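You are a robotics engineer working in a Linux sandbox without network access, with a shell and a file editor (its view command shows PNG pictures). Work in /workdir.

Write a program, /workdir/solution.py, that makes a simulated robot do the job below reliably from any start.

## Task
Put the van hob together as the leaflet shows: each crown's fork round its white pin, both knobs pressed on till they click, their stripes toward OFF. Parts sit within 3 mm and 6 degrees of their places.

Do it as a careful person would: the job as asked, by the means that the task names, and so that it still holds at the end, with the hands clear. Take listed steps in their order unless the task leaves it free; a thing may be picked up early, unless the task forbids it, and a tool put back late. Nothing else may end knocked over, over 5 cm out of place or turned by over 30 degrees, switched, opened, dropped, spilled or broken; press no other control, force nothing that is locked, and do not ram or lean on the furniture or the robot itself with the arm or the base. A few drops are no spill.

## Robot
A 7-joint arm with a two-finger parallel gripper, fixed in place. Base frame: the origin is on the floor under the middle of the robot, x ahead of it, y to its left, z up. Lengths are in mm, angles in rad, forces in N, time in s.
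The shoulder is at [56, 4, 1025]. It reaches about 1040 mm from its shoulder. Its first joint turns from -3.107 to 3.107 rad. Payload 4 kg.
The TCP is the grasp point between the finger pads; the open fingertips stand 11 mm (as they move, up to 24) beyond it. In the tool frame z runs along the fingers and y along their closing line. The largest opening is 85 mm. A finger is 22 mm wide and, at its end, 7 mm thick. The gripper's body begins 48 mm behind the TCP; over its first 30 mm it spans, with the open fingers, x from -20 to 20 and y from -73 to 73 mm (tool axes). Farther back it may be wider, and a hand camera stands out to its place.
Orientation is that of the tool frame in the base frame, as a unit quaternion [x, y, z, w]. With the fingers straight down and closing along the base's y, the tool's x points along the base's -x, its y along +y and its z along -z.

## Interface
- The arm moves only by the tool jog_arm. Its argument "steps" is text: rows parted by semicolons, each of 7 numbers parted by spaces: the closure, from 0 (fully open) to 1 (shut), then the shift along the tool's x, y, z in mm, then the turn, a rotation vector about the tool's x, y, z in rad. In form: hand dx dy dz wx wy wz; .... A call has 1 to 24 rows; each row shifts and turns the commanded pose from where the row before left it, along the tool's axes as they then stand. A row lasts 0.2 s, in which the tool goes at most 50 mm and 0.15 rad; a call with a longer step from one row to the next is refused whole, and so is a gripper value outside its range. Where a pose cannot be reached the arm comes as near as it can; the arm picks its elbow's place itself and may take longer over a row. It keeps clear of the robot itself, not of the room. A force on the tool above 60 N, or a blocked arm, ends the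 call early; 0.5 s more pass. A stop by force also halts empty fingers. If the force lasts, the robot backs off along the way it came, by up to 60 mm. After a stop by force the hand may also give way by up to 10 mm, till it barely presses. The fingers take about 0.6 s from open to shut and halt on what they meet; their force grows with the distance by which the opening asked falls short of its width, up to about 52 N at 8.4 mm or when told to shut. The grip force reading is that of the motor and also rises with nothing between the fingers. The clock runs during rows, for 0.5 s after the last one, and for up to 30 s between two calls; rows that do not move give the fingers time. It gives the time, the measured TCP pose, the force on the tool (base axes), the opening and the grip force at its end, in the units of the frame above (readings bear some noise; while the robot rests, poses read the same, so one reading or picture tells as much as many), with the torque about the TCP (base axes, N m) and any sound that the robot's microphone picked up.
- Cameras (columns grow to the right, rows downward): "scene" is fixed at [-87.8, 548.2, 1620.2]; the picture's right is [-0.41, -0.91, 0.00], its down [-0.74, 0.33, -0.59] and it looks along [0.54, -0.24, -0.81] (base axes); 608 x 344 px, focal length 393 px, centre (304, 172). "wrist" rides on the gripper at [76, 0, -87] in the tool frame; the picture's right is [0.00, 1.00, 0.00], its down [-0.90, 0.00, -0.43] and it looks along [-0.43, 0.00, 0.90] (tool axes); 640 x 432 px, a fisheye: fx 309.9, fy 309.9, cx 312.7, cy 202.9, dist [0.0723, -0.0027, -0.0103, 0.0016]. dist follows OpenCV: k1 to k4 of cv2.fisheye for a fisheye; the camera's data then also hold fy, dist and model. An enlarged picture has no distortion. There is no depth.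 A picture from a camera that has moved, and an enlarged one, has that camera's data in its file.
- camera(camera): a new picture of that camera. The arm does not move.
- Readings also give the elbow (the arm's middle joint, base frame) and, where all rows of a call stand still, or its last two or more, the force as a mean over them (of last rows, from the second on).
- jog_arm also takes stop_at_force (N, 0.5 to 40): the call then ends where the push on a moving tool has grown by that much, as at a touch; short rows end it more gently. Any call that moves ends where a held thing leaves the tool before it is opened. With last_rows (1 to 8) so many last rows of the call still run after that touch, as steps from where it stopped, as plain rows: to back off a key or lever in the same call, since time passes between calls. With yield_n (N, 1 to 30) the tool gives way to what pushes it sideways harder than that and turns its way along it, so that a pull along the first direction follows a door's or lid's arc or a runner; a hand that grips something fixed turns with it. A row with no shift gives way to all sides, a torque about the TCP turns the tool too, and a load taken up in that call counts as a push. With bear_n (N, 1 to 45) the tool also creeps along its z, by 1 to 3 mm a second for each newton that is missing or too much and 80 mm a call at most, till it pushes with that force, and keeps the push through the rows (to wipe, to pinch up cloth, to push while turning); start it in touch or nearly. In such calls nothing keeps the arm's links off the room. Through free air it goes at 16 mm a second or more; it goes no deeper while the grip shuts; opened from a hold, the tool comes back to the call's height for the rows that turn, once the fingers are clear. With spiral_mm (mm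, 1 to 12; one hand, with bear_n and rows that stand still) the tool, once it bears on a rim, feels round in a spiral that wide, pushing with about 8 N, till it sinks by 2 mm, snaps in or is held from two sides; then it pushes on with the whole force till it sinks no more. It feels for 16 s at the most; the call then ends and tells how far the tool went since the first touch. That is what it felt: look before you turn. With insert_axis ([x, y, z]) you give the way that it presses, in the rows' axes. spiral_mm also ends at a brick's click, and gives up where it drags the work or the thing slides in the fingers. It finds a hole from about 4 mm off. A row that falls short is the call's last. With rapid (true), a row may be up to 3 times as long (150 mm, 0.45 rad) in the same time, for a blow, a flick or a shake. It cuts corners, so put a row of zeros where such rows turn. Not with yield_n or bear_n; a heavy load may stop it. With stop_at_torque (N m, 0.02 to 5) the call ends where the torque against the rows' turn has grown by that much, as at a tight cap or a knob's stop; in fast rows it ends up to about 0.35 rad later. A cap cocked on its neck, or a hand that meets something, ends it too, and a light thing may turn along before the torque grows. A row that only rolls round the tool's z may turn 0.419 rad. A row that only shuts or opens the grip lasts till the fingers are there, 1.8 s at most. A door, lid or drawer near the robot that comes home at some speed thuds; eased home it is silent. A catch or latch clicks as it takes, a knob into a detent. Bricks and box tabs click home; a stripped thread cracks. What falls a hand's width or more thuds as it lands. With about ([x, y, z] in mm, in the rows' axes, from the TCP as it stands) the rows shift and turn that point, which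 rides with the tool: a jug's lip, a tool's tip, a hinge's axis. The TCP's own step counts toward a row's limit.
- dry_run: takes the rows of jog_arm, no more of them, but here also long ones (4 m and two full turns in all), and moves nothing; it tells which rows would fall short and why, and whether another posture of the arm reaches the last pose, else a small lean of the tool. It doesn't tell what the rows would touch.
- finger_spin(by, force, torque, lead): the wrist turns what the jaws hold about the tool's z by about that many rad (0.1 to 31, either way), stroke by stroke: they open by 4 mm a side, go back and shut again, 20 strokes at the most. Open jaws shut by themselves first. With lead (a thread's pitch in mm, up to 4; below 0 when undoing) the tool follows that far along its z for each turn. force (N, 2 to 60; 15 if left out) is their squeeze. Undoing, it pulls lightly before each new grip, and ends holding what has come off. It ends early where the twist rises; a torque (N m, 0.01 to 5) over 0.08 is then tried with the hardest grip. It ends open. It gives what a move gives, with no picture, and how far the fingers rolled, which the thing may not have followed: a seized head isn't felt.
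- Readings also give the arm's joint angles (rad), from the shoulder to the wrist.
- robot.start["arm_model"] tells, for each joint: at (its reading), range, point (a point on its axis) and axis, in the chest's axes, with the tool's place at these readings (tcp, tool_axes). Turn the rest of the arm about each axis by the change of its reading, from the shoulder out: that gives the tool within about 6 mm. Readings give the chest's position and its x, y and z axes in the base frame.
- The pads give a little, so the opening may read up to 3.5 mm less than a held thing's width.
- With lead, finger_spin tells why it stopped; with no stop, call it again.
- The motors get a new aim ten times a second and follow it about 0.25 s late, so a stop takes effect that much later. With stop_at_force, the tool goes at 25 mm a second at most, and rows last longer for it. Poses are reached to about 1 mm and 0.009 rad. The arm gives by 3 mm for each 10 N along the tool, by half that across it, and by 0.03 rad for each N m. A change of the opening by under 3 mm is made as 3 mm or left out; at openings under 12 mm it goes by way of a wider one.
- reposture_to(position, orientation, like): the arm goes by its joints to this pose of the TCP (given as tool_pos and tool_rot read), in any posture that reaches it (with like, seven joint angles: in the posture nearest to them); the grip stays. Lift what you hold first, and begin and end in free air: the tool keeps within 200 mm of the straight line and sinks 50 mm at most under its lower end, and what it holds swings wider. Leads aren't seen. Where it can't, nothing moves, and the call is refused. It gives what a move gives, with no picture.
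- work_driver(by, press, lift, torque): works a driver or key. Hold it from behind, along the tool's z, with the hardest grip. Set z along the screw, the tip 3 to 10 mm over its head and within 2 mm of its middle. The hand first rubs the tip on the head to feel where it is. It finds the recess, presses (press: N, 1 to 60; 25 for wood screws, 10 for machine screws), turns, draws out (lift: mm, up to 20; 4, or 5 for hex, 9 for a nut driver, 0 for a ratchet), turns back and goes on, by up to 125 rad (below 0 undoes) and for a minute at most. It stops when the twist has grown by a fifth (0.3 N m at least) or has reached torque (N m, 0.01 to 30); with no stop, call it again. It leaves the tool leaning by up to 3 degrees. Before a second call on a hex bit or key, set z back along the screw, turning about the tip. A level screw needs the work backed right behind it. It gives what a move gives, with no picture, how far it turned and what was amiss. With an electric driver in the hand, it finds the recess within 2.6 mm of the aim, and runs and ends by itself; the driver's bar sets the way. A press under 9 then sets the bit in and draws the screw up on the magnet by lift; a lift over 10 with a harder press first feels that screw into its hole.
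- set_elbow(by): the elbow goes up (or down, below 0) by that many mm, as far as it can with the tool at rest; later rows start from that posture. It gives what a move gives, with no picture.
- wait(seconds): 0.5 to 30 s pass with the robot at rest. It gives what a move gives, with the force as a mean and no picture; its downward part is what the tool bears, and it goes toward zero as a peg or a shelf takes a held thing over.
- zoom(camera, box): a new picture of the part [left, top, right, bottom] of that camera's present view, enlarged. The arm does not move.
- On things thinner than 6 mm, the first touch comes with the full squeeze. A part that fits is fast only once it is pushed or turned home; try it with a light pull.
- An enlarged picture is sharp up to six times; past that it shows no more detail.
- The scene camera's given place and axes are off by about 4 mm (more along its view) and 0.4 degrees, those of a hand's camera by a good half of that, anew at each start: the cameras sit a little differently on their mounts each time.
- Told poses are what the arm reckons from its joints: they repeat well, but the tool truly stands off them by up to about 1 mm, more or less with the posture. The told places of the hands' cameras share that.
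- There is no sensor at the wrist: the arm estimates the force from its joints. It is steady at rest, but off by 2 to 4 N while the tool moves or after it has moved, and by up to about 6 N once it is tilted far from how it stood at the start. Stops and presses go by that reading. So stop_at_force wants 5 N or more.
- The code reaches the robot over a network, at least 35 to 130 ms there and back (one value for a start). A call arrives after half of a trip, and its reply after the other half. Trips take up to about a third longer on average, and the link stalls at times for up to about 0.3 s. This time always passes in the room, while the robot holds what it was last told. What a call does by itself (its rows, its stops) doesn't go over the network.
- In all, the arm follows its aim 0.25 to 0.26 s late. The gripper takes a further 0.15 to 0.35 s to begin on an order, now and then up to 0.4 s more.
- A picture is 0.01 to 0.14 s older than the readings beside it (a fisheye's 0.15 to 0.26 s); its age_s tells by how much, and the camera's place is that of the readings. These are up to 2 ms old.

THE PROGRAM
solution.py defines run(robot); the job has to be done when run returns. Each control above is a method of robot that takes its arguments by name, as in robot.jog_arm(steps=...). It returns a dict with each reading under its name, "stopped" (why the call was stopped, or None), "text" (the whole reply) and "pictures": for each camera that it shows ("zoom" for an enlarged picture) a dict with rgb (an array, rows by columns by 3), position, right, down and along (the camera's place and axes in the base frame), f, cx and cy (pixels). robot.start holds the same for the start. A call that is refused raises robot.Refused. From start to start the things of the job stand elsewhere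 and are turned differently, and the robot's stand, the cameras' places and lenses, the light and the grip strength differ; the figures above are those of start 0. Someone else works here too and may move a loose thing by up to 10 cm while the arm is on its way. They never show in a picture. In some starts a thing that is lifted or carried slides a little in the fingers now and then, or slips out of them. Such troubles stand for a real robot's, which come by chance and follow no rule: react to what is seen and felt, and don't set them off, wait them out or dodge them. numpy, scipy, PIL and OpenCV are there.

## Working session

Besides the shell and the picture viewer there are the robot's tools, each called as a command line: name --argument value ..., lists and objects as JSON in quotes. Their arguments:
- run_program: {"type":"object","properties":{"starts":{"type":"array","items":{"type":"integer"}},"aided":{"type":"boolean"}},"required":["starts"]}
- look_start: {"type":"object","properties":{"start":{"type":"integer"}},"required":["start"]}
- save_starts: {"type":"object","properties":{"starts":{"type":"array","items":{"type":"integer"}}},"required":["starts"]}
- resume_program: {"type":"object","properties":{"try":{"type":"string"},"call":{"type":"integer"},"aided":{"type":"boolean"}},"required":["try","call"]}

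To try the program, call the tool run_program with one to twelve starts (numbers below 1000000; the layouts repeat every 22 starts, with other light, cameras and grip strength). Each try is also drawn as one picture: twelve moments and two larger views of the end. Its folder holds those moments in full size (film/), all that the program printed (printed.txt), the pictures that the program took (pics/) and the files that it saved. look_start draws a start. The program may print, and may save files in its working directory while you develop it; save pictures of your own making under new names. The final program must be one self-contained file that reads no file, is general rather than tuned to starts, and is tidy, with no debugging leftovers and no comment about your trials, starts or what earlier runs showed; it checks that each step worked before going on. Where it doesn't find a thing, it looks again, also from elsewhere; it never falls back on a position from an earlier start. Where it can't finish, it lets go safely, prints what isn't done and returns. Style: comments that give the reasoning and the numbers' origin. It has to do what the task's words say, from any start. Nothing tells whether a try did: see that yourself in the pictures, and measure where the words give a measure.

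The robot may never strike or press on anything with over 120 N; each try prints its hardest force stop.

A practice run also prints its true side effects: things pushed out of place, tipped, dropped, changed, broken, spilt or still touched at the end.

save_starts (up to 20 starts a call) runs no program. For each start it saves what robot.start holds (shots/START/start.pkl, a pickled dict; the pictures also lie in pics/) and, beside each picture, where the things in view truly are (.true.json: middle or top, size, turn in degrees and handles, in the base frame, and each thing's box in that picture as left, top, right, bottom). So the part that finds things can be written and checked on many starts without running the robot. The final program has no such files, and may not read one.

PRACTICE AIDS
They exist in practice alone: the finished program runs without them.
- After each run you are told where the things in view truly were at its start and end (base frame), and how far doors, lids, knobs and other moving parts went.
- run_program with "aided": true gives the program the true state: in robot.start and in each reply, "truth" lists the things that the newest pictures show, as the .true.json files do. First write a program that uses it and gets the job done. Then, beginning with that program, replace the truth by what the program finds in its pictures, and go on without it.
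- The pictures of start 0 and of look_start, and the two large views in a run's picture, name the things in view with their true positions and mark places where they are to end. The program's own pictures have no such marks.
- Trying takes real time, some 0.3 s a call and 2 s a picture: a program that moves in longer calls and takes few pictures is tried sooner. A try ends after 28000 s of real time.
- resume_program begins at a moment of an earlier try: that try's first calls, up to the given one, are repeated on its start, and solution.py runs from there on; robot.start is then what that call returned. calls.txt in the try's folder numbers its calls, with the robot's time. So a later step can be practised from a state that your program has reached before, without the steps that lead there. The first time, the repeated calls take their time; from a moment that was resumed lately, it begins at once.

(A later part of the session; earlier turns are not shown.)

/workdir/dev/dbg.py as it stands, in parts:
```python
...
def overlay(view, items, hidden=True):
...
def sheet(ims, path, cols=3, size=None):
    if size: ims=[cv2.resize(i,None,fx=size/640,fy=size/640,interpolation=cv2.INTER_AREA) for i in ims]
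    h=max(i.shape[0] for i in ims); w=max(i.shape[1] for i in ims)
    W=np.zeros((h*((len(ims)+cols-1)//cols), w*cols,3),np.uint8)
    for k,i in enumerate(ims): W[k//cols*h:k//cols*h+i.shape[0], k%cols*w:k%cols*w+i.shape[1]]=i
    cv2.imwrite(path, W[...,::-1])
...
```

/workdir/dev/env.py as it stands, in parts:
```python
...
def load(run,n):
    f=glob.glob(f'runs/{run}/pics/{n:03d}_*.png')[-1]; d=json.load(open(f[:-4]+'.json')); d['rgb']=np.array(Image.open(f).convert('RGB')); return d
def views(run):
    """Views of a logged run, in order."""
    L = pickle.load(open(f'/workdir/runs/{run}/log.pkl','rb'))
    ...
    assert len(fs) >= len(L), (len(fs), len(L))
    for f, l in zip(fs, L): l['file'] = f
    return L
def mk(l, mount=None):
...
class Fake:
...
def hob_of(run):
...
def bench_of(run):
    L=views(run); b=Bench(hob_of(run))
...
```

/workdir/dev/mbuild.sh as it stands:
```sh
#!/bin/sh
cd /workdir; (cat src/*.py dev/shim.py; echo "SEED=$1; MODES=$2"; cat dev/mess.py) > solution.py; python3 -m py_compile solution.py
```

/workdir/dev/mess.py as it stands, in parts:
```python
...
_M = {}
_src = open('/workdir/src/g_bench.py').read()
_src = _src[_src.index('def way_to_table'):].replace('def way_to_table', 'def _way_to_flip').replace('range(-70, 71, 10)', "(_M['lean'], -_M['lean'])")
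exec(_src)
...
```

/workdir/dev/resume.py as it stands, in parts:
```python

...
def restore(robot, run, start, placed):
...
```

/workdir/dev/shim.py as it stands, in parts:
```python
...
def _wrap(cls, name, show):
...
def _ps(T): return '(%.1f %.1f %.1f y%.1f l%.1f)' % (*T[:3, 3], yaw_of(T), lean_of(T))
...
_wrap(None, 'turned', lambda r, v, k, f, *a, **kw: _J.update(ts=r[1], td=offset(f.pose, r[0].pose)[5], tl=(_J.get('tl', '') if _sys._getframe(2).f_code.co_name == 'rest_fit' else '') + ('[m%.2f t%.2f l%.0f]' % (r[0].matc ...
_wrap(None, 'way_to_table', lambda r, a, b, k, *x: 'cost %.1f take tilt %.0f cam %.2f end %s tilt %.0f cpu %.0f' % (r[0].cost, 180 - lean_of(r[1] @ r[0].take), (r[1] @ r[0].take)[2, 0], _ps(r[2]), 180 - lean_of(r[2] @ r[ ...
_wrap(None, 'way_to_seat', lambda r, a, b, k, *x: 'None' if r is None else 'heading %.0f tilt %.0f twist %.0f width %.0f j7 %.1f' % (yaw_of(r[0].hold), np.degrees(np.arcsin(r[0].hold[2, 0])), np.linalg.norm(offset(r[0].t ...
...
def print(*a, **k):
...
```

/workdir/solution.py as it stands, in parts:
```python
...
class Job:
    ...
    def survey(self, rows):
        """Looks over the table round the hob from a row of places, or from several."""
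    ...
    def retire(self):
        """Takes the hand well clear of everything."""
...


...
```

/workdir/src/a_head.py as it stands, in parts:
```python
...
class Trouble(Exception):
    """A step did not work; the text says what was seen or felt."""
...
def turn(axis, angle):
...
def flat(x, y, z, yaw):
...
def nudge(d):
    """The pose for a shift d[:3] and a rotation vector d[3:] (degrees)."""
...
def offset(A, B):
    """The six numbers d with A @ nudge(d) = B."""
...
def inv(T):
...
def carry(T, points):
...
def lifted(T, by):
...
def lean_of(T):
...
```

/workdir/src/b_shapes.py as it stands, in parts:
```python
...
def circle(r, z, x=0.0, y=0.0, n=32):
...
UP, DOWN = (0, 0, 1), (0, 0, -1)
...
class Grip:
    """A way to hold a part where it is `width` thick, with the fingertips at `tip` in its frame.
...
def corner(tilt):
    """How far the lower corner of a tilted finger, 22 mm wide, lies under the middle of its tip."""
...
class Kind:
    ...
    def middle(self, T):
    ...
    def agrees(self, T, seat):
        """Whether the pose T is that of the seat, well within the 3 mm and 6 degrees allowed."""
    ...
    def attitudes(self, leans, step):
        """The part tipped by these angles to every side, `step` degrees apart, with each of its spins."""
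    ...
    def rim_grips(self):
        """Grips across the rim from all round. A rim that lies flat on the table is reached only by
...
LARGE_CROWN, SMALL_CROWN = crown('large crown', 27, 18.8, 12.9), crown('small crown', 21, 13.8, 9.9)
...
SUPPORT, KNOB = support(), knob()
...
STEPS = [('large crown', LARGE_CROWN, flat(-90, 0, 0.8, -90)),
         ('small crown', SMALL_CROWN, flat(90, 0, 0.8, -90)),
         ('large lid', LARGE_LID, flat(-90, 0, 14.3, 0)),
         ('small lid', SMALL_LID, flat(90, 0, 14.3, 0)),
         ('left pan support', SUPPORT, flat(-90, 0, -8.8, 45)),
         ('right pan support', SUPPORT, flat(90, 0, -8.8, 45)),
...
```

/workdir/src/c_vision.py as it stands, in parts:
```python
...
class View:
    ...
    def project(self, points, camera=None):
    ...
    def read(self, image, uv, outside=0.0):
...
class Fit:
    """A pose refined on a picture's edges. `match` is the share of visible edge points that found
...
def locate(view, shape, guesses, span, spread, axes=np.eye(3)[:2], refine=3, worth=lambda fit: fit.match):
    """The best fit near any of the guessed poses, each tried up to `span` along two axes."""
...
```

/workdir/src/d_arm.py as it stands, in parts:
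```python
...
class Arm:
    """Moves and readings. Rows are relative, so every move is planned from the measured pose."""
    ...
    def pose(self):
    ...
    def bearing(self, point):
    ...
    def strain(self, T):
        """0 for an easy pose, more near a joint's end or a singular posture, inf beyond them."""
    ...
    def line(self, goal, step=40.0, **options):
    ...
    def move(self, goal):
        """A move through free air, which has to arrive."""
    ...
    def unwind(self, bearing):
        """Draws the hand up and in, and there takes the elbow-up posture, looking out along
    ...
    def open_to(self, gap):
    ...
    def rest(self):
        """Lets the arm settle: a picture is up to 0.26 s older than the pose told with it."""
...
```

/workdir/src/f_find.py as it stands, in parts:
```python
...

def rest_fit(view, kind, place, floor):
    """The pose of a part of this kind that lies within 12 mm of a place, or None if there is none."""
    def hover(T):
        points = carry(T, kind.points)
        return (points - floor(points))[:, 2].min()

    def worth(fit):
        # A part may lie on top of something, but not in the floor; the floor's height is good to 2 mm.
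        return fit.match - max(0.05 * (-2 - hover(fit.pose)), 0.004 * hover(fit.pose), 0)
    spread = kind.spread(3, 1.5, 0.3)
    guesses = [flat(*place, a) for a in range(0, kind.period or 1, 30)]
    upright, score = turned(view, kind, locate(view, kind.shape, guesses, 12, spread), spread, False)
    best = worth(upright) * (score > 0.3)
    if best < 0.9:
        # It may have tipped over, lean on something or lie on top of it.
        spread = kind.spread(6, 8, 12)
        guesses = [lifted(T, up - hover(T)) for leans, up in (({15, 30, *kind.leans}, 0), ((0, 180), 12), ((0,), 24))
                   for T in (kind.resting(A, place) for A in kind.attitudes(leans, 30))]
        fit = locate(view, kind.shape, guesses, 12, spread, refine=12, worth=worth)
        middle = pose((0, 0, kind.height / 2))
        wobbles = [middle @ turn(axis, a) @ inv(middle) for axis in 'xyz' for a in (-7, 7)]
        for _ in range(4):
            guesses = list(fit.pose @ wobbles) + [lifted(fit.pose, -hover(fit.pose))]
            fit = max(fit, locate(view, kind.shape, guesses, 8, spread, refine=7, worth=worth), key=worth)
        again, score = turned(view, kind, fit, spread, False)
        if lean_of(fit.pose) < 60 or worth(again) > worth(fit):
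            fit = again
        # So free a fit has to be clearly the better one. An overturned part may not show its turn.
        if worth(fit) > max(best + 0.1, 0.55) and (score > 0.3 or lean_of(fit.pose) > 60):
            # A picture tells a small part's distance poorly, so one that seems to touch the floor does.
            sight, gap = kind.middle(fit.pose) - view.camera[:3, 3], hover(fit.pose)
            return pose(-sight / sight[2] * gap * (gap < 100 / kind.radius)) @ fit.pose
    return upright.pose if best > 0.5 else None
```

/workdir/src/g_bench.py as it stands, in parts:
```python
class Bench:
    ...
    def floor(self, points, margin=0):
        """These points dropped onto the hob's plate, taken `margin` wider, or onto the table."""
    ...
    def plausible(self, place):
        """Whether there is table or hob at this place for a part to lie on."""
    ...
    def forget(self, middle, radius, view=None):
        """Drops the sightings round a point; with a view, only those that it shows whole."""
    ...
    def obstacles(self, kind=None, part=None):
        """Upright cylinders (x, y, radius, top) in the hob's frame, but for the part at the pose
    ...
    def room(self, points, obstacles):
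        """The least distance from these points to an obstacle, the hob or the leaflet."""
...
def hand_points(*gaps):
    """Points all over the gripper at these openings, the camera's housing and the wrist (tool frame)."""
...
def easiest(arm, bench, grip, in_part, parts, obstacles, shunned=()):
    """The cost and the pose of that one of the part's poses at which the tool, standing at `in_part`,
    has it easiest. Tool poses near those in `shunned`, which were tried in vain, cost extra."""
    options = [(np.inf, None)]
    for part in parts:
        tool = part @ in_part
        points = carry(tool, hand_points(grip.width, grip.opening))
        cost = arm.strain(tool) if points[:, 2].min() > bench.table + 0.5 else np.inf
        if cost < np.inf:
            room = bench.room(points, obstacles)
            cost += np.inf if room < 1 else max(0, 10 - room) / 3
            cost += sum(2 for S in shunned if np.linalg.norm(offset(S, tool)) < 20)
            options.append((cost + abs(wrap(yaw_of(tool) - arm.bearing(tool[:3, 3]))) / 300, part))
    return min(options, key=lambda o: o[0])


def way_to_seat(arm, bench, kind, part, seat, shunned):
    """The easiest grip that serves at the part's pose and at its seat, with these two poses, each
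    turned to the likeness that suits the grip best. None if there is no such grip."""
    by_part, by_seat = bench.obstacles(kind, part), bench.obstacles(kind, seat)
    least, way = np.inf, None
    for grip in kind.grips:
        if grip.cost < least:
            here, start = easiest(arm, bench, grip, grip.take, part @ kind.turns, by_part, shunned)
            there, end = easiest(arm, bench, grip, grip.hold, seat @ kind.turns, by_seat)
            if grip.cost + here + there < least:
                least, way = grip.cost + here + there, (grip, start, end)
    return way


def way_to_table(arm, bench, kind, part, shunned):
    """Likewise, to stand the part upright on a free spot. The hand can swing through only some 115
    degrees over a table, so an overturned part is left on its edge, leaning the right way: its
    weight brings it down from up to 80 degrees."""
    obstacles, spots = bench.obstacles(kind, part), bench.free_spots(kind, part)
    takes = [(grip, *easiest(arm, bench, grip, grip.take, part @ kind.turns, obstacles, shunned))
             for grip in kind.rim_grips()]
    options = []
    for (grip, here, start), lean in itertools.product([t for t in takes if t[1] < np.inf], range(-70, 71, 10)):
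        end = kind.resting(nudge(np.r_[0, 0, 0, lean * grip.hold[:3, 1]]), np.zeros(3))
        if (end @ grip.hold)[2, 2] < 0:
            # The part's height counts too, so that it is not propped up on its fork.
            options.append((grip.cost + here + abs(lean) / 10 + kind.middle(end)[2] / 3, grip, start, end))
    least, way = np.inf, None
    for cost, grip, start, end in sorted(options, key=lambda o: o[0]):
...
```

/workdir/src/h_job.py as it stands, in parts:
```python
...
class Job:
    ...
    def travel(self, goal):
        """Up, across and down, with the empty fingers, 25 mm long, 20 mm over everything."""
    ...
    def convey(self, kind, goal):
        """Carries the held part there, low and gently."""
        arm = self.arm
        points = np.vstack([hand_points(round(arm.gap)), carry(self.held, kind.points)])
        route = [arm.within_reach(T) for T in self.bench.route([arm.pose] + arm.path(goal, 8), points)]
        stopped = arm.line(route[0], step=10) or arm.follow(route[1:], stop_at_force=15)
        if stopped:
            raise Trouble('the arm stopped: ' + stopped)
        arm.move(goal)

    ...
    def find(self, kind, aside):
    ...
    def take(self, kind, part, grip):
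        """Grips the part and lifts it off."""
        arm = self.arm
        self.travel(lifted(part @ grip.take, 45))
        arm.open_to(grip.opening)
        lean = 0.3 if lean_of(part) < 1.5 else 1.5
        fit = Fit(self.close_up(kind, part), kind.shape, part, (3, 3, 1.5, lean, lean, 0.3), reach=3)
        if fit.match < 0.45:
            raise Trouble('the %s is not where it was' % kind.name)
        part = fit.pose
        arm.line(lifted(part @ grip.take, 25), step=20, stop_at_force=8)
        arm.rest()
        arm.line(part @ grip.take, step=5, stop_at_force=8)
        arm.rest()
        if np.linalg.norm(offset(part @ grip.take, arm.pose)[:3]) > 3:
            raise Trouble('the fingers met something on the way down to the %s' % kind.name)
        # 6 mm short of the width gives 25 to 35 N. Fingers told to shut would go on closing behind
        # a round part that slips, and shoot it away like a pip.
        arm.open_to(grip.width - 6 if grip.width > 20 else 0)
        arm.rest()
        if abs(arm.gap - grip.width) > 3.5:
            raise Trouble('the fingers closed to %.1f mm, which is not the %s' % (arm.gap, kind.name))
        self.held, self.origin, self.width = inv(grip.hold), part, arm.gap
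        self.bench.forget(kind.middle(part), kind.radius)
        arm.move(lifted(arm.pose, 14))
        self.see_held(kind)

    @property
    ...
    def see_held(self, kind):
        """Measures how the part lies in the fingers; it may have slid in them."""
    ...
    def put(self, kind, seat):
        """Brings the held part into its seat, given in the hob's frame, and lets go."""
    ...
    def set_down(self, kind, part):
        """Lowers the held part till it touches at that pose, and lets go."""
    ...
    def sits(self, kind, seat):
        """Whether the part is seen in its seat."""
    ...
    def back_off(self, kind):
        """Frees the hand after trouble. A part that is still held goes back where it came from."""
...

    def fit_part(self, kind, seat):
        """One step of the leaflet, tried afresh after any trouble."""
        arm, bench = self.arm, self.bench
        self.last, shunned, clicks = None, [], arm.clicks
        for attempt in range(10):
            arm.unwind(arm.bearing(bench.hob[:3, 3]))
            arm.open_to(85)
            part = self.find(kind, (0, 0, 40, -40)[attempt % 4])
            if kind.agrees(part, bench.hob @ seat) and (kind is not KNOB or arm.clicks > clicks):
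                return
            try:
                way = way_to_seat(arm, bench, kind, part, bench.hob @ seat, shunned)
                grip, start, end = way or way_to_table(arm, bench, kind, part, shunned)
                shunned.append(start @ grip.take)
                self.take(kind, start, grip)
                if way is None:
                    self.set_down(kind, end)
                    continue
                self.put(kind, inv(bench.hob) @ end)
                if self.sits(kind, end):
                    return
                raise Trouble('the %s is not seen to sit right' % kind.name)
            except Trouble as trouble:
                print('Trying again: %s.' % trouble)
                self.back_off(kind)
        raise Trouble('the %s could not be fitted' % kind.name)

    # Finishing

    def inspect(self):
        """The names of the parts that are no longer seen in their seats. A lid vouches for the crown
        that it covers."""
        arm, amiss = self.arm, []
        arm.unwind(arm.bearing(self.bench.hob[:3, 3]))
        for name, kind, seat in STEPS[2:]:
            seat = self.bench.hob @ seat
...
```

View /workdir/pics/m.png

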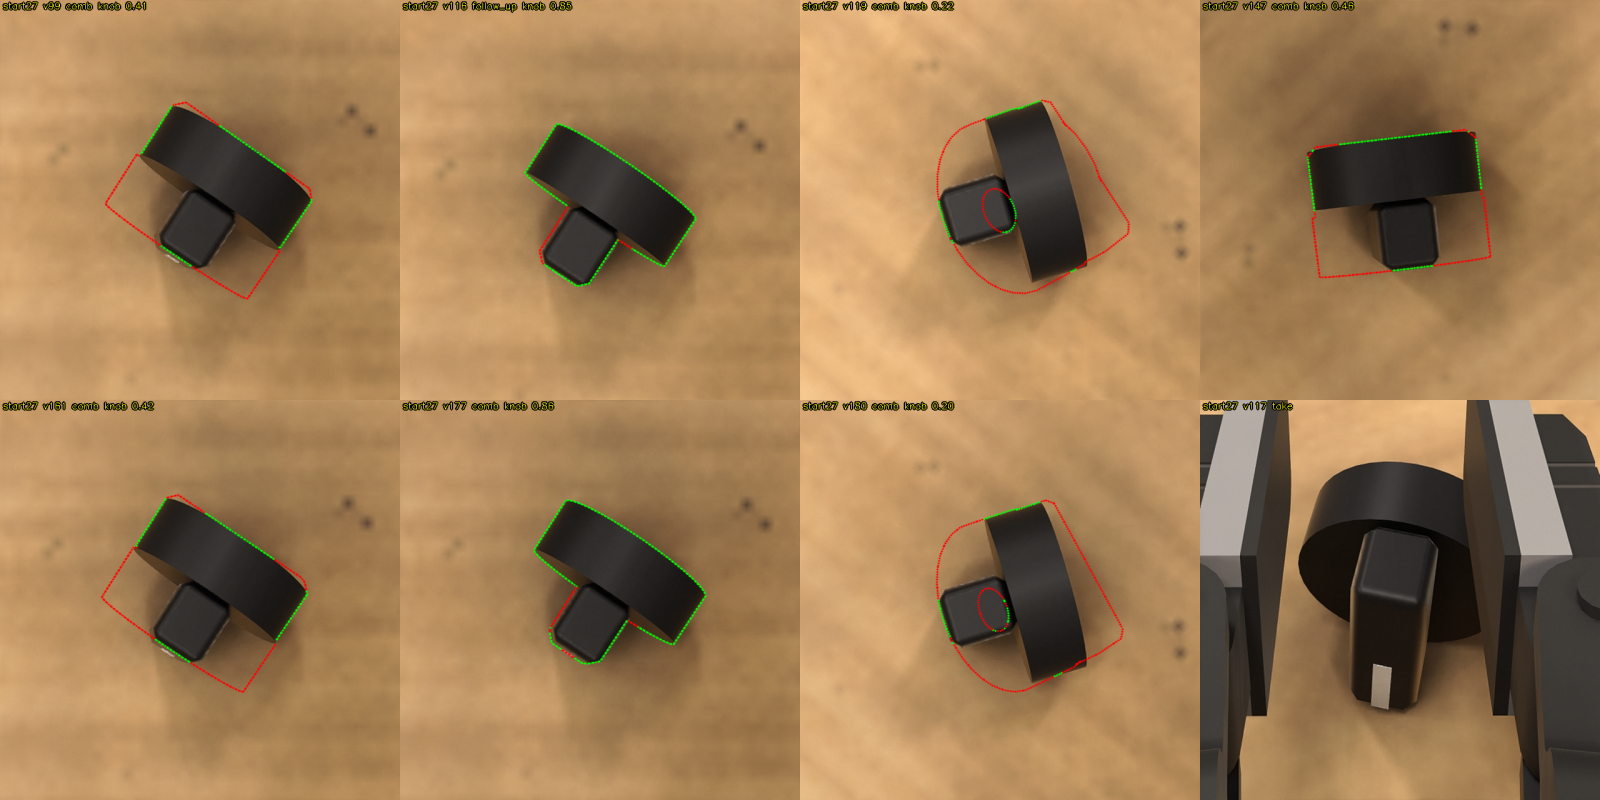

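```bash
cd /workdir && python3 - <<'E'
def sub(f, a, b):
    s=open(f).read(); assert s.count(a)==1,(f,a,s.count(a)); open(f,'w').write(s.replace(a,b))
sub('src/f_find.py', """        points = carry(T, kind.points)
        return (points - floor(points))[:, 2].min()
""", """        points = carry(T, kind.points)      # a part can reach in under the hob's plate and its round corners
        return (points - floor(points, -15))[:, 2].min()
""")
sub('src/f_find.py', "for A in kind.attitudes(leans, 30))]", "for A in kind.attitudes(leans, 15))]")
sub('src/g_bench.py', """            cost += sum(2 for S in shunned if np.linalg.norm(offset(S, tool)) < 20)
""", """            cost += 2 * sum(np.linalg.norm(offset(S, tool)) < 20 for S in shunned) ** 3
""")
sub('src/g_bench.py', """    by_part, by_seat = bench.obstacles(kind, part), bench.obstacles(kind, seat)
    least, way = np.inf, None
    for grip in kind.grips:
""", """    by_part, by_seat = bench.obstacles(kind, part), bench.obstacles(kind, seat)
    least, way = 16, None       # as much as a grip costs that has failed twice
    for grip in kind.grips if lean_of(part) < 45 or kind is SUPPORT else ():
""")
sub('src/h_job.py', """        arm = self.arm
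        self.travel(lifted(part @ grip.take, 45))
""", """        arm = self.arm
        closing = (part @ grip.hold)[:3, 1]
        up = UP - closing[2] * closing      # the pads come down in their own plane, also on a leaning part
        self.travel(pose(45 * up) @ part @ grip.take)
""")
sub('src/h_job.py', "arm.line(lifted(part @ grip.take, 25), step=20, stop_at_force=8)", "arm.line(pose(25 * up) @ part @ grip.take, step=20, stop_at_force=8)")
E
cat > dev/t21.py <<'E'
exec(open('/workdir/dev/env.py').read())
import time
ims=[]
for run,start,k,idx in [('015_start1',1,LARGE_CROWN,[14,23]),('015_start14',14,SMALL_CROWN,[28,56,58]),('015_start27',5,KNOB,[99,116,119,147,161,180])]:
    L=views(run); b=bench_of(run); arm=Arm(Fake(start)); txt=open('runs/%s/dev.txt'%run).read()
    for i in idx:
        p=np.array([float(x) for x in re.search(r'v%d at \(([-\d,]+)\)'%i,txt).group(1).split(',')]); p=b.floor(p)
        v=mk(L[i]); t=time.time(); T=rest_fit(v,k,p,b.floor); dt=time.time()-t
        if T is None: print(run,i,None); ims.append(overlay(v,[])); continue
        f=Fit(v,k.shape,T,(.01,)*6,reach=0.1); ims.append(overlay(v,[f]))
        b.forget(p,1e4 if k is KNOB else 30)
        seat=b.hob@next(s for _,kk,s in STEPS if kk is k)
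        w=way_to_seat(arm,b,k,T,seat,[])
        try: w2=w or way_to_table(arm,b,k,T,[]); s='%s cost %.1f tilt %.0f'%('seat' if w else 'table',w2[0].cost,180-lean_of(w2[1]@w2[0].take))
        except Trouble as e: s=str(e)
        print(run,i,'m%.2f'%f.match,k.middle(T),'hob',carry(inv(b.hob),k.middle(T)),'lean %.0f'%lean_of(T),'%.1fs'%dt,s,flush=True)
sheet(ims,'pics/m.png',4,400)
E
ls shots; python3 dev/t21.py
```

```text
0
1
10
11
12
13
14
15
16
17
18
19
2
3
4
5
6
7
8
9
015_start1 14 m0.94 [638.84  65.67 752.09] hob [ 215.33 -141.54  -31.31] lean 0 0.3s seat cost 0.9 tilt 5
015_start1 23 m0.94 [638.67  65.79 751.71] hob [ 215.13 -141.57  -31.69] lean 0 0.3s seat cost 0.9 tilt 5
015_start14 28 m0.62 [370.32 313.86 755.34] hob [-150.62 -155.98  -27.16] lean 31 3.7s seat cost 0.9 tilt 12
015_start14 56 m0.81 [375.94 321.24 756.17] hob [-151.83 -146.78  -26.33] lean 38 3.3s no grip reaches the small crown
015_start14 58 m0.61 [369.76 313.42 755.61] hob [-150.7  -156.68  -26.89] lean 35 3.7s seat cost 0.9 tilt 15
015_start27 99 m0.85 [680.17 -69.81 759.13] hob [ 340.75 -158.66  -24.17] lean 90 7.0s table cost 1.0 tilt 27
015_start27 116 m0.86 [680.2  -69.98 759.17] hob [ 340.89 -158.76  -24.13] lean 90 7.1s table cost 1.0 tilt 27
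015_start27 119 m0.82 [680.47 -70.16 759.24] hob [ 341.21 -158.7   -24.06] lean 90 7.4s table cost 1.0 tilt 21
015_start27 147 m0.81 [680.49 -70.01 759.17] hob [ 341.11 -158.58  -24.13] lean 90 7.4s table cost 1.0 tilt 27
015_start27 161 m0.85 [680.22 -70.2  759.13] hob [ 341.05 -158.9   -24.17] lean 90 7.5s table cost 1.0 tilt 27
015_start27 180 m0.83 [680.31 -69.9  759.15] hob [ 340.91 -158.63  -24.15] lean 90 7.4s table cost 1.0 tilt 20
```

View /workdir/pics/m.png

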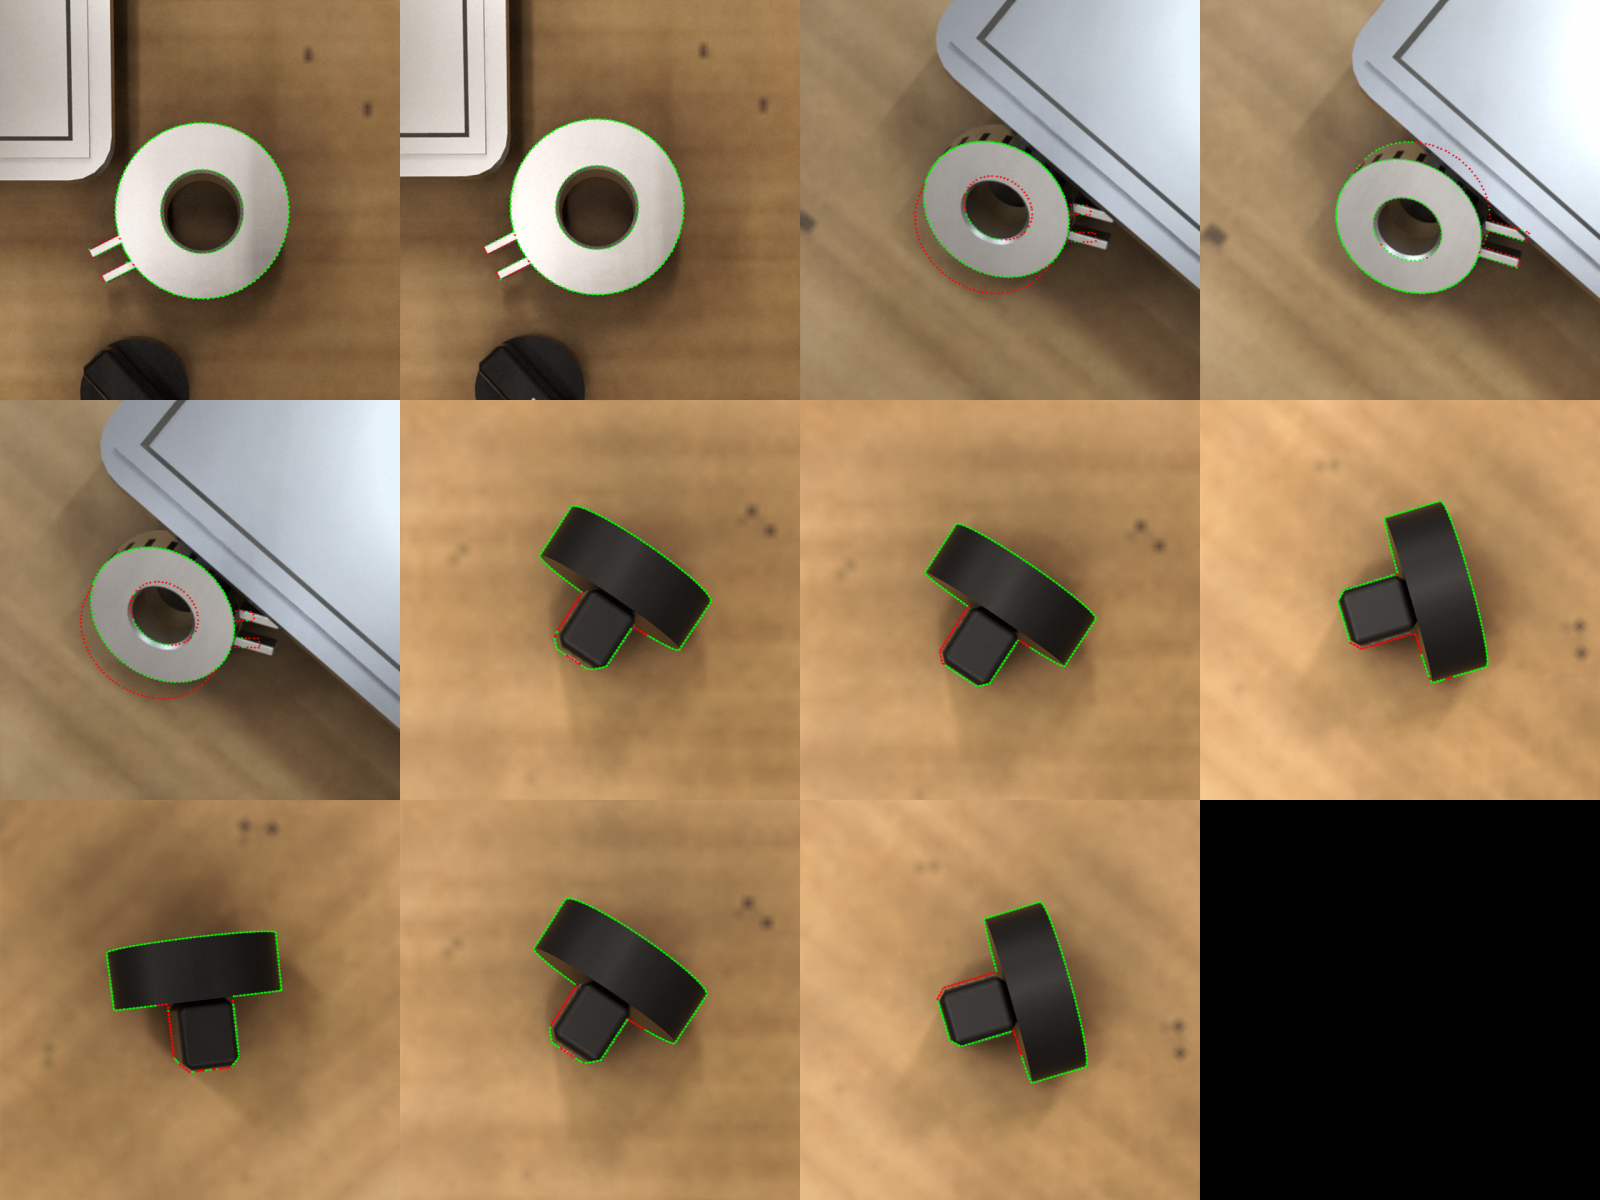

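```bash
cd /workdir && cat > dev/t22.py <<'E'
exec(open('/workdir/dev/env.py').read())
ims=[]
for run,idx in [('015_start1',[14,1,2,3]),('015_start14',[28,3])]:
    L=views(run); hob=hob_of(run)
    for i in idx:
        v=mk(L[i]); im=overlay(v,[],False)
        for z,c in ((-0.5,(255,0,0)),(-42.4,(0,255,255))):
            P=np.array([(-190,-135,z),(190,-135,z),(190,85,z),(-190,85,z),(-190,-135,z)])
            pts=np.vstack([np.linspace(a,b,200) for a,b in zip(P,P[1:])])
            for u in v.project(carry(hob,pts)): cv2.circle(im,tuple(np.round(u*16).astype(int)),12,c,-1,cv2.LINE_AA,4)
        ims.append(im)
sheet(ims,'pics/m.png',3,533)
E
python3 dev/t22.py; python3 -c "
import json,glob
for t in json.load(open(glob.glob('/workdir/shots/1/pics/*scene.true.json')[0])):
    if 'hob' in t['name'] and 'knob' not in t['name']: print(t)"
```

```text
Traceback (most recent call last):
  File "<string>", line 4, in <module>
    if 'hob' in t['name'] and 'knob' not in t['name']: print(t)
                ~^^^^^^^^
TypeError: string indices must be integers, not 'str'
```

View /workdir/pics/m.png

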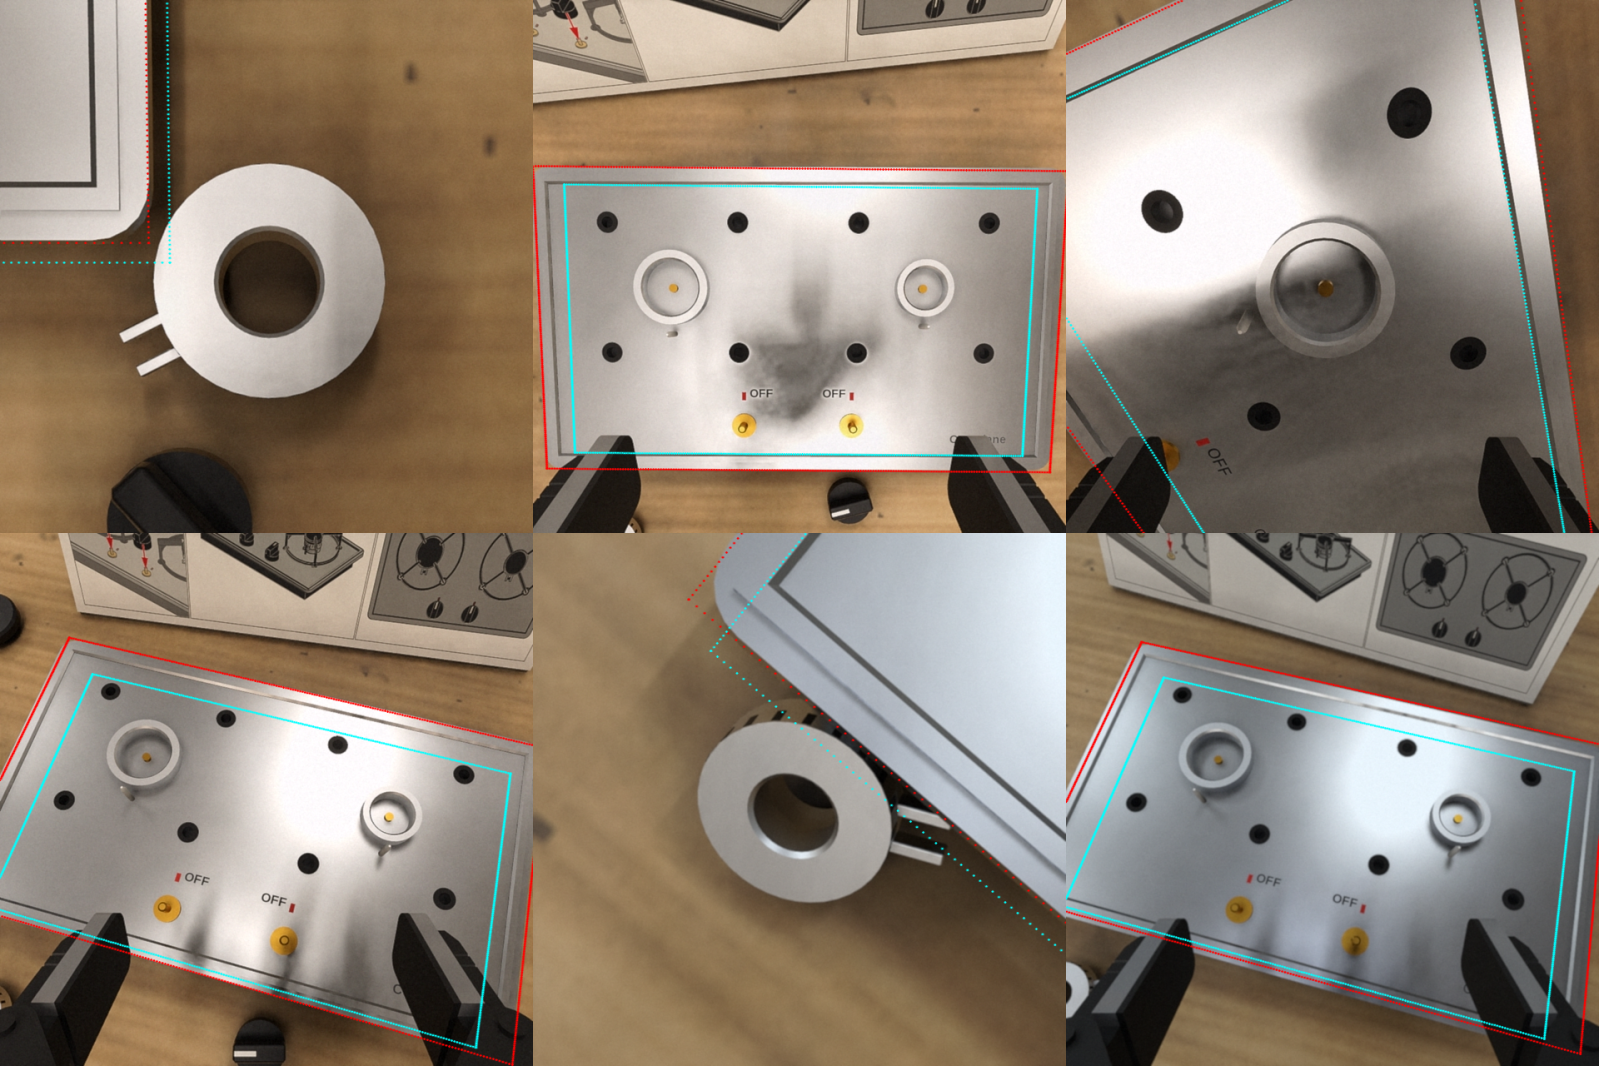

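```bash
cd /workdir && python3 - <<'E'
def sub(f, a, b):
    s=open(f).read(); assert s.count(a)==1,(f,a,s.count(a)); open(f,'w').write(s.replace(a,b))
sub('src/f_find.py', """            guesses = list(fit.pose @ wobbles) + [lifted(fit.pose, -hover(fit.pose))]
            fit = max(fit, locate(view, kind.shape, guesses, 8, spread, refine=7, worth=worth), key=worth)
""", """            guesses = [*fit.pose @ wobbles, lifted(fit.pose, -hover(fit.pose)), mirrored(view, kind, fit.pose)]
            fit = max(fit, locate(view, kind.shape, guesses, 8, spread, refine=8, worth=worth), key=worth)
""")
sub('src/f_find.py', """def rest_fit(view""", '''def mirrored(view, kind, T):
    """The other pose in which a round top face looks the same: it leans the opposite way to the camera."""
    top = pose((0, 0, kind.height))
    sight = carry(inv(T @ top), view.camera[:3, 3])
    return T @ top @ nudge(np.r_[0, 0, 0, 180 * sight / np.linalg.norm(sight)]) @ turn('z', 180) @ inv(top)


def rest_fit(view''')
E
cat > dev/t23.py <<'E'
exec(open('/workdir/dev/env.py').read())
run,start,k='015_start14',14,SMALL_CROWN
L=views(run); b=bench_of(run); arm=Arm(Fake(start)); txt=open('runs/%s/dev.txt'%run).read()
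for i in 28,56,58:
    p=b.floor(np.array([float(x) for x in re.search(r'v%d at \(([-\d,]+)\)'%i,txt).group(1).split(',')]))
    v=mk(L[i]); T=rest_fit(v,k,p,b.floor); P=carry(inv(b.hob)@T,k.points)
    print(Fit(v,k.shape,T,(.01,)*6,reach=0.1).match,lean_of(T),P[np.argsort(-P[:,1])[:3]].round(1).tolist(),P[:,2].min(),P[:,2].max(),(inv(b.hob)@T)[:3,2])
b.forget(p,40); ob=b.obstacles(k,T); R=[]
for g in k.grips+k.rim_grips():
    tool=T@g.take; pts=carry(tool,hand_points(g.width,g.opening))
    if pts[:,2].min()>b.table+0.5 and arm.strain(tool)<np.inf: R.append((round(b.room(pts,ob),1),g.cost,round(180-lean_of(tool)),round(pts[:,2].min()-b.table,1)))
print(sorted(R)[-8:])
E
python3 dev/t23.py
```

```text
0.81 37.731087854709806 [[-147.5, -129.5, -15.3], [-152.0, -129.6, -14.7], [-156.4, -129.7, -14.0]] -42.39999999999997 -5.34619858525933 [ 0.13 -0.6   0.79]
0.81 37.678698723468614 [[-147.6, -129.6, -15.3], [-152.0, -129.7, -14.7], [-156.4, -129.8, -14.1]] -42.400000000000006 -5.362878090235519 [ 0.13 -0.6   0.79]
0.81 37.68598920068969 [[-147.3, -129.7, -15.3], [-151.7, -129.8, -14.7], [-156.1, -129.9, -14.1]] -42.40000000000003 -5.357144571057411 [ 0.13 -0.6   0.79]
[(np.float64(-6.9), 1.4166666666666665, 19, np.float64(6.3)), (np.float64(-6.6), 1.25, 19, np.float64(6.0)), (np.float64(-6.3), 1.0833333333333333, 21, np.float64(5.1)), (np.float64(-5.9), 0.9166666666666666, 23, np.float64(4.2)), (np.float64(-5.7), 1, 32, np.float64(4.1)), (np.float64(-5.7), 1, 32, np.float64(4.1)), (np.float64(-5.5), 0.75, 26, np.float64(3.2)), (np.float64(-5.5), 1.75, 26, np.float64(3.2))]
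```

```bash
cd /workdir && python3 - <<'E'
def sub(f, a, b):
    s=open(f).read(); assert s.count(a)==1,(f,a,s.count(a)); open(f,'w').write(s.replace(a,b))
sub('src/g_bench.py', """    if way is None:
        raise Trouble('no grip reaches the %s' % kind.name)
    return way
""", '''    return way


def way_out(arm, bench, kind, part):
    """For a part that no grip reaches: the tool pose with the shut fingertips on its top, and the
    level shift of 30 mm that gives it the most room."""
    obstacles, middle = bench.obstacles(kind, part), kind.middle(part)
    shift = max(circle(30, 0, n=12), key=lambda d: (
        bench.plausible(middle + d), bench.room(middle + d + circle(kind.radius, 0), obstacles)))
    top = np.r_[(middle + shift / 6)[:2], carry(part, kind.points)[:, 2].max()]
    for tilt in range(10, 51, 10):
        grip = Grip(0, 0, (0, 0, corner(tilt)), 0, tilt)
        _, start = easiest(arm, bench, grip, grip.hold, [flat(*top, a) for a in range(0, 360, 15)], obstacles)
        if start is not None:
            return start @ grip.hold, shift
    raise Trouble('the fingers cannot get at the %s' % kind.name)
''')
sub('src/h_job.py', """        closing = (part @ grip.hold)[:3, 1]
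        up = UP - closing[2] * closing      # the pads come down in their own plane, also on a leaning part
""", """        # The pads come down in their own plane: along the part's axis, unless it has fallen over.
        closing = (part @ grip.hold)[:3, 1]
        up = part[:3, 2] if lean_of(part) < 45 else UP - closing[2] * closing
""")
sub('src/h_job.py', """        arm.move(lifted(arm.pose, 14))
        self.see_held(kind)
""", '''        arm.move(pose(14 * up) @ arm.pose)
        self.see_held(kind)

    def draw_out(self, kind, part):
        """Slides a part out of a tight spot under the shut fingertips, which bear on it lightly."""
        arm = self.arm
        tool, shift = way_out(arm, self.bench, kind, part)
        arm.open_to(0)
        self.travel(lifted(tool, 10))
        arm.rest()
        if arm.line(lifted(tool, -kind.height), step=3, stop_at_force=6):
            arm.line(pose(shift) @ arm.pose, step=2, bear_n=6)
        arm.line(lifted(arm.pose, 50), step=25)
''')
s=open('src/h_job.py').read()
a=s.index("    def fit_part"); b=s.index("    # Finishing")
s=s[:a]+'''    def advance(self, kind, part, seat, shunned):
        """Gets a part into its seat; failing that, upright onto free table; failing that too, out of
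        its tight spot. Tells whether it is seated."""
        arm, bench = self.arm, self.bench
        direct = way_to_seat(arm, bench, kind, part, seat, shunned)
        way = direct or way_to_table(arm, bench, kind, part, shunned)
        if way is None:
            self.draw_out(kind, part)
            return False
        grip, start, end = way
        shunned.append(start @ grip.take)
        self.take(kind, start, grip)
        if direct is None:
            self.set_down(kind, end)
            return False
        self.put(kind, inv(bench.hob) @ end)
        if not self.sits(kind, end):
            raise Trouble('the %s is not seen to sit right' % kind.name)
        return True

    def fit_part(self, kind, seat):
        """One step of the leaflet, tried afresh after any trouble."""
        arm, hob = self.arm, self.bench.hob
        self.last, shunned, clicks = None, [], arm.clicks
        for attempt in range(10):
            arm.unwind(arm.bearing(hob[:3, 3]))
            arm.open_to(85)
            part = self.find(kind, (0, 0, 40, -40)[attempt % 4])
            if kind.agrees(part, hob @ seat) and (kind is not KNOB or arm.clicks > clicks):
                return
            try:
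                if self.advance(kind, part, hob @ seat, shunned):
                    return
            except Trouble as trouble:
                print('Trying again: %s.' % trouble)
                self.back_off(kind)
        raise Trouble('the %s could not be fitted' % kind.name)

'''+s[b:]
open('src/h_job.py','w').write(s)
sub('dev/shim.py', "_wrap(None, 'way_to_table', lambda r, a, b, k, *x: 'cost", "_wrap(None, 'way_out', lambda r, *x: '%s %s' % (_ps(r[0]), r[1]))\n_wrap(Job, 'draw_out', lambda r, s, *x: 'done %s' % s.arm.pose[:3, 3])\n_wrap(None, 'way_to_table', lambda r, a, b, k, *x: 'None' if r is None else 'cost")
sub('dev/mess.py', ".replace('range(-70, 71, 10)'", ".replace('def way_out', 'def _unused').replace('range(-70, 71, 10)'")
E
grep -n " 24[0-9]\.[0-9]" runs/015_start14/calls.txt | cut -c1-150; sed -n 1,3p runs/015_start14/calls.txt | cut -c1-200; grep -n " 8[5-9]\.[0-9]" runs/015_start1/calls.txt | cut -c1-120; grep -n "109[7-9]\.\|110[0-4]\." runs/015_start27/calls.txt | cut -c1-120
```

```text
149:149 241.4 s jog_arm
150:150 243.0 s jog_arm
151:151 244.4 s jog_arm
152:152 246.0 s jog_arm
153:153 247.2 s jog_arm
1 1.4 s jog_arm
2 2.7 s jog_arm
3 11.6 s reposture_to
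55:55 85.0 s jog_arm
56:56 86.7 s jog_arm
57:57 88.1 s jog_arm
58:58 89.7 s jog_arm
607:607 1097.8 s jog_arm
608:608 1099.5 s jog_arm
609:609 1101.1 s jog_arm
610:610 1102.5 s jog_arm
611:611 1104.2 s jog_arm
```

```bash
cd /workdir && cat > dev/rbuild.sh <<'E'
#!/bin/sh
# usage: rbuild.sh run start placed upto lastx lasty
cd /workdir; (cat src/*.py dev/shim.py dev/resume.py; cat <<X
def run(robot):
    job = restore(robot, '$1', $2, $3)
    try:
        job.arm.unwind(job.arm.bearing(job.bench.hob[:3, 3])); job.arm.open_to(85); job.survey([(-60, 430)])
        for n, (name, kind, seat) in enumerate(STEPS[$3:$4]):
            find = job.find
            def first(kind, aside):
                job.find = find; job.last = np.array([$5, $6, 750.]); return find(kind, aside)
            if n == 0: job.find = first
            job.fit_part(kind, seat); job.bench.placed.append((kind, seat))
        job.retire()
    finally: _pk.dump(_LOG, open('log.pkl', 'wb'))
X
) > solution.py; python3 -m py_compile solution.py
E
chmod +x dev/rbuild.sh; dev/rbuild.sh 015_start14 14 1 2 382 329
```

```text
(no output)
```

resume_program --try "015_start14" --call 151 --aided true

```text
start 14: the program ran to its end; ended at 402 s after 90 calls; force stops 0; side effects: none; picture: runs/016_start14/film.png
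truly, at the start (base frame, mm): large burner crown middle [783.0, 111.0, 750.0], turned 16.0 degrees; large burner lid middle [211.0, 446.0, 747.0], turned -106.0 degrees; small burner crown middle [354.0, 289.0, 750.0], turned 66.0 degrees; small burner lid middle [691.0, -23.0, 747.0], turned -116.0 degrees; pan support middle [343.0, 617.0, 764.0], turned -46.0 degrees; pan support middle [910.0, 169.0, 764.0], turned -133.0 degrees; hob knob middle [346.0, 425.0, 753.0], turned -111.0 degrees; hob knob middle [786.0, -36.0, 753.0], turned 82.0 degrees; van hob middle [569.0, 301.0, 771.0], turned -45.0 degrees
truly, at the end (base frame, mm): large burner crown middle [519.0, 378.0, 793.0], turned -44.0 degrees; large burner lid middle [211.0, 446.0, 747.0], turned -106.0 degrees; small burner crown middle [647.0, 251.0, 793.0], turned -44.0 degrees; small burner lid middle [691.0, -23.0, 747.0], turned -116.0 degrees; pan support middle [343.0, 617.0, 764.0], turned -46.0 degrees; pan support middle [910.0, 169.0, 764.0], turned -133.0 degrees; hob knob middle [346.0, 425.0, 753.0], turned -111.0 degrees; hob knob middle [786.0, -36.0, 753.0], turned 82.0 degrees; van hob middle [569.0, 301.0, 771.0], turned -45.0 degrees
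```

```bash
cd /workdir && cut -c1-220 runs/016_start14/dev.txt
```

```text
 267.4 survey small lid:0.73(690,-21) large lid:0.72(212,445) knob:0.63(345,425) pan support:0.61(343,616) knob:0.60(787,-35) pan support:0.49(909,170) knob:0.32(301,202) knob:0.31(248,699) knob:0.31(719,364) knob:0.31(4
 277.2 fallen_sightings v4 round [382. 329. 740.]: (374,317) (346,421) (270,241) (294,217) (502,369) (406,297) (234,429) cpu 8
 286.1 rest_fit small crown v5 at (374,317,740) [m0.13 t0.34 l0][m0.77 t0.61 l38] -> (379.3 326.6 748.3 y-22.9 l37.8)
 286.1 way_to_seat None
 286.1 way_to_table cost 1.0 take tilt 21 cam -0.11 end (602.2 49.8 740.1 y-120.0 l0.0) tilt 40 cpu 11
 305.6 see_held v7 m0.71 n212 moved [ 0.23  0.25 -0.37 -0.02 -0.22 19.6 ] turn 0.69 17.1 fits 5
 305.6 take m0.48 d[ 0.19 -0.25 -0.23  0.09  0.03 -0.03] gap 40.7 grip 29
 325.1 convey at [602.1  43.6 786.7]
 327.4    call jog_arm stopped in row 8: touch |  F [-0.4, -1.3, 1.8] gap 40.7 at [602.3, 43.7, 772.2]
 330.3 set_down (602.2 49.8 740.1 y-120.0 l0.0)
 343.0 fallen_sightings v8 round [603.  50. 740.]: (603,49) (687,-22) (471,25) (583,141) (571,129) (587,113) (695,145) cpu 19
 352.5 rest_fit small crown v9 at (603,49,740) [m0.98 t0.83 l0] -> (603.6 50.8 740.7 y-137.5 l0.0)
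 352.5 way_to_seat heading 165 tilt 5 twist 0 width 41 j7 0.5
 368.4 see_held v11 m0.92 n275 moved [-0.27  0.41 -0.63 -0.12 -0.42  0.12] turn 0.62 0.0 fits 2
 368.4 take m0.87 d[-0.15  0.32 -0.08 -0.06 -0.13 -0.01] gap 40.5 grip 30
 381.4 convey at [648.1 252.8 843.3]
 382.5 see_held v12 m0.64 n192 moved [ 0.32 -0.11  0.31 -0.19 -0.17 -0.53] turn 0.58 -1.1 fits 5
 384.0 see_seat v13 m0.99 n197 d[ 0.22 -0.03  0.03 -0.07  0.01 -0.12]
 391.0 lower height 0.1 at [-0.61 -0.25  0.06 -0.27 -0.14  0.17] F [-2.0, -0.3, 6.9]
 395.4 sits True v14 m0.49 turn 0.57 [-0.12 -0.3   0.51 -0.34 -0.26  1.36]
 395.4 fit_part === done small crown cpu 20
```

```bash
cd /workdir && dev/rbuild.sh 015_start14 14 1 4 382 329 && cat >> solution.py <<'E'
_seen = set(); _wt, _ws = way_to_table, way_to_seat
def way_to_seat(a, b, k, *x): return _ws(a, b, k, *x) if k in _seen else None
def way_to_table(a, b, k, *x):
    if k in _seen: return _wt(a, b, k, *x)
    _seen.add(k)
E
```

```text
(no output)
```

resume_program --try "015_start14" --call 151 --aided true

```text
start 14: the program crashed; ended at 1033 s after 361 calls; force stops 0; side effects: none; picture: runs/017_start14/film.png
truly, at the start (base frame, mm): large burner crown middle [783.0, 111.0, 750.0], turned 16.0 degrees; large burner lid middle [211.0, 446.0, 747.0], turned -106.0 degrees; small burner crown middle [354.0, 289.0, 750.0], turned 66.0 degrees; small burner lid middle [691.0, -23.0, 747.0], turned -116.0 degrees; pan support middle [343.0, 617.0, 764.0], turned -46.0 degrees; pan support middle [910.0, 169.0, 764.0], turned -133.0 degrees; hob knob middle [346.0, 425.0, 753.0], turned -111.0 degrees; hob knob middle [786.0, -36.0, 753.0], turned 82.0 degrees; van hob middle [569.0, 301.0, 771.0], turned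 -45.0 degrees
truly, at the end (base frame, mm): large burner crown middle [519.0, 378.0, 793.0], turned -44.0 degrees; large burner lid middle [211.0, 446.0, 747.0], turned -106.0 degrees; small burner crown middle [384.0, 325.0, 750.0], turned 71.0 degrees; small burner lid middle [691.0, -23.0, 747.0], turned -116.0 degrees; pan support middle [343.0, 617.0, 764.0], turned -46.0 degrees; pan support middle [910.0, 169.0, 764.0], turned -133.0 degrees; hob knob middle [346.0, 425.0, 753.0], turned -111.0 degrees; hob knob middle [786.0, -36.0, 753.0], turned 82.0 degrees; van hob middle [569.0, 301.0, 771.0], turned -45.0 degrees
Traceback (most recent call last):
  File "solution.py", line 1568, in run
    job.fit_part(kind, seat); job.bench.placed.append((kind, seat))
    ~~~~~~~~~~~~^^^^^^^^^^^^
  File "solution.py", line 1497, in f
    try: r = old(*a, **k)
             ~~~^^^^^^^^^
  File "solution.py", line 1417, in fit_part
    part = self.find(kind, (0, 0, 40, -40)[attempt % 4])
  File "solution.py", line 1236, in find
    raise Trouble('no %s is to be seen' % kind.name)
<run_path>.Trouble: no small crown is to be seen
```

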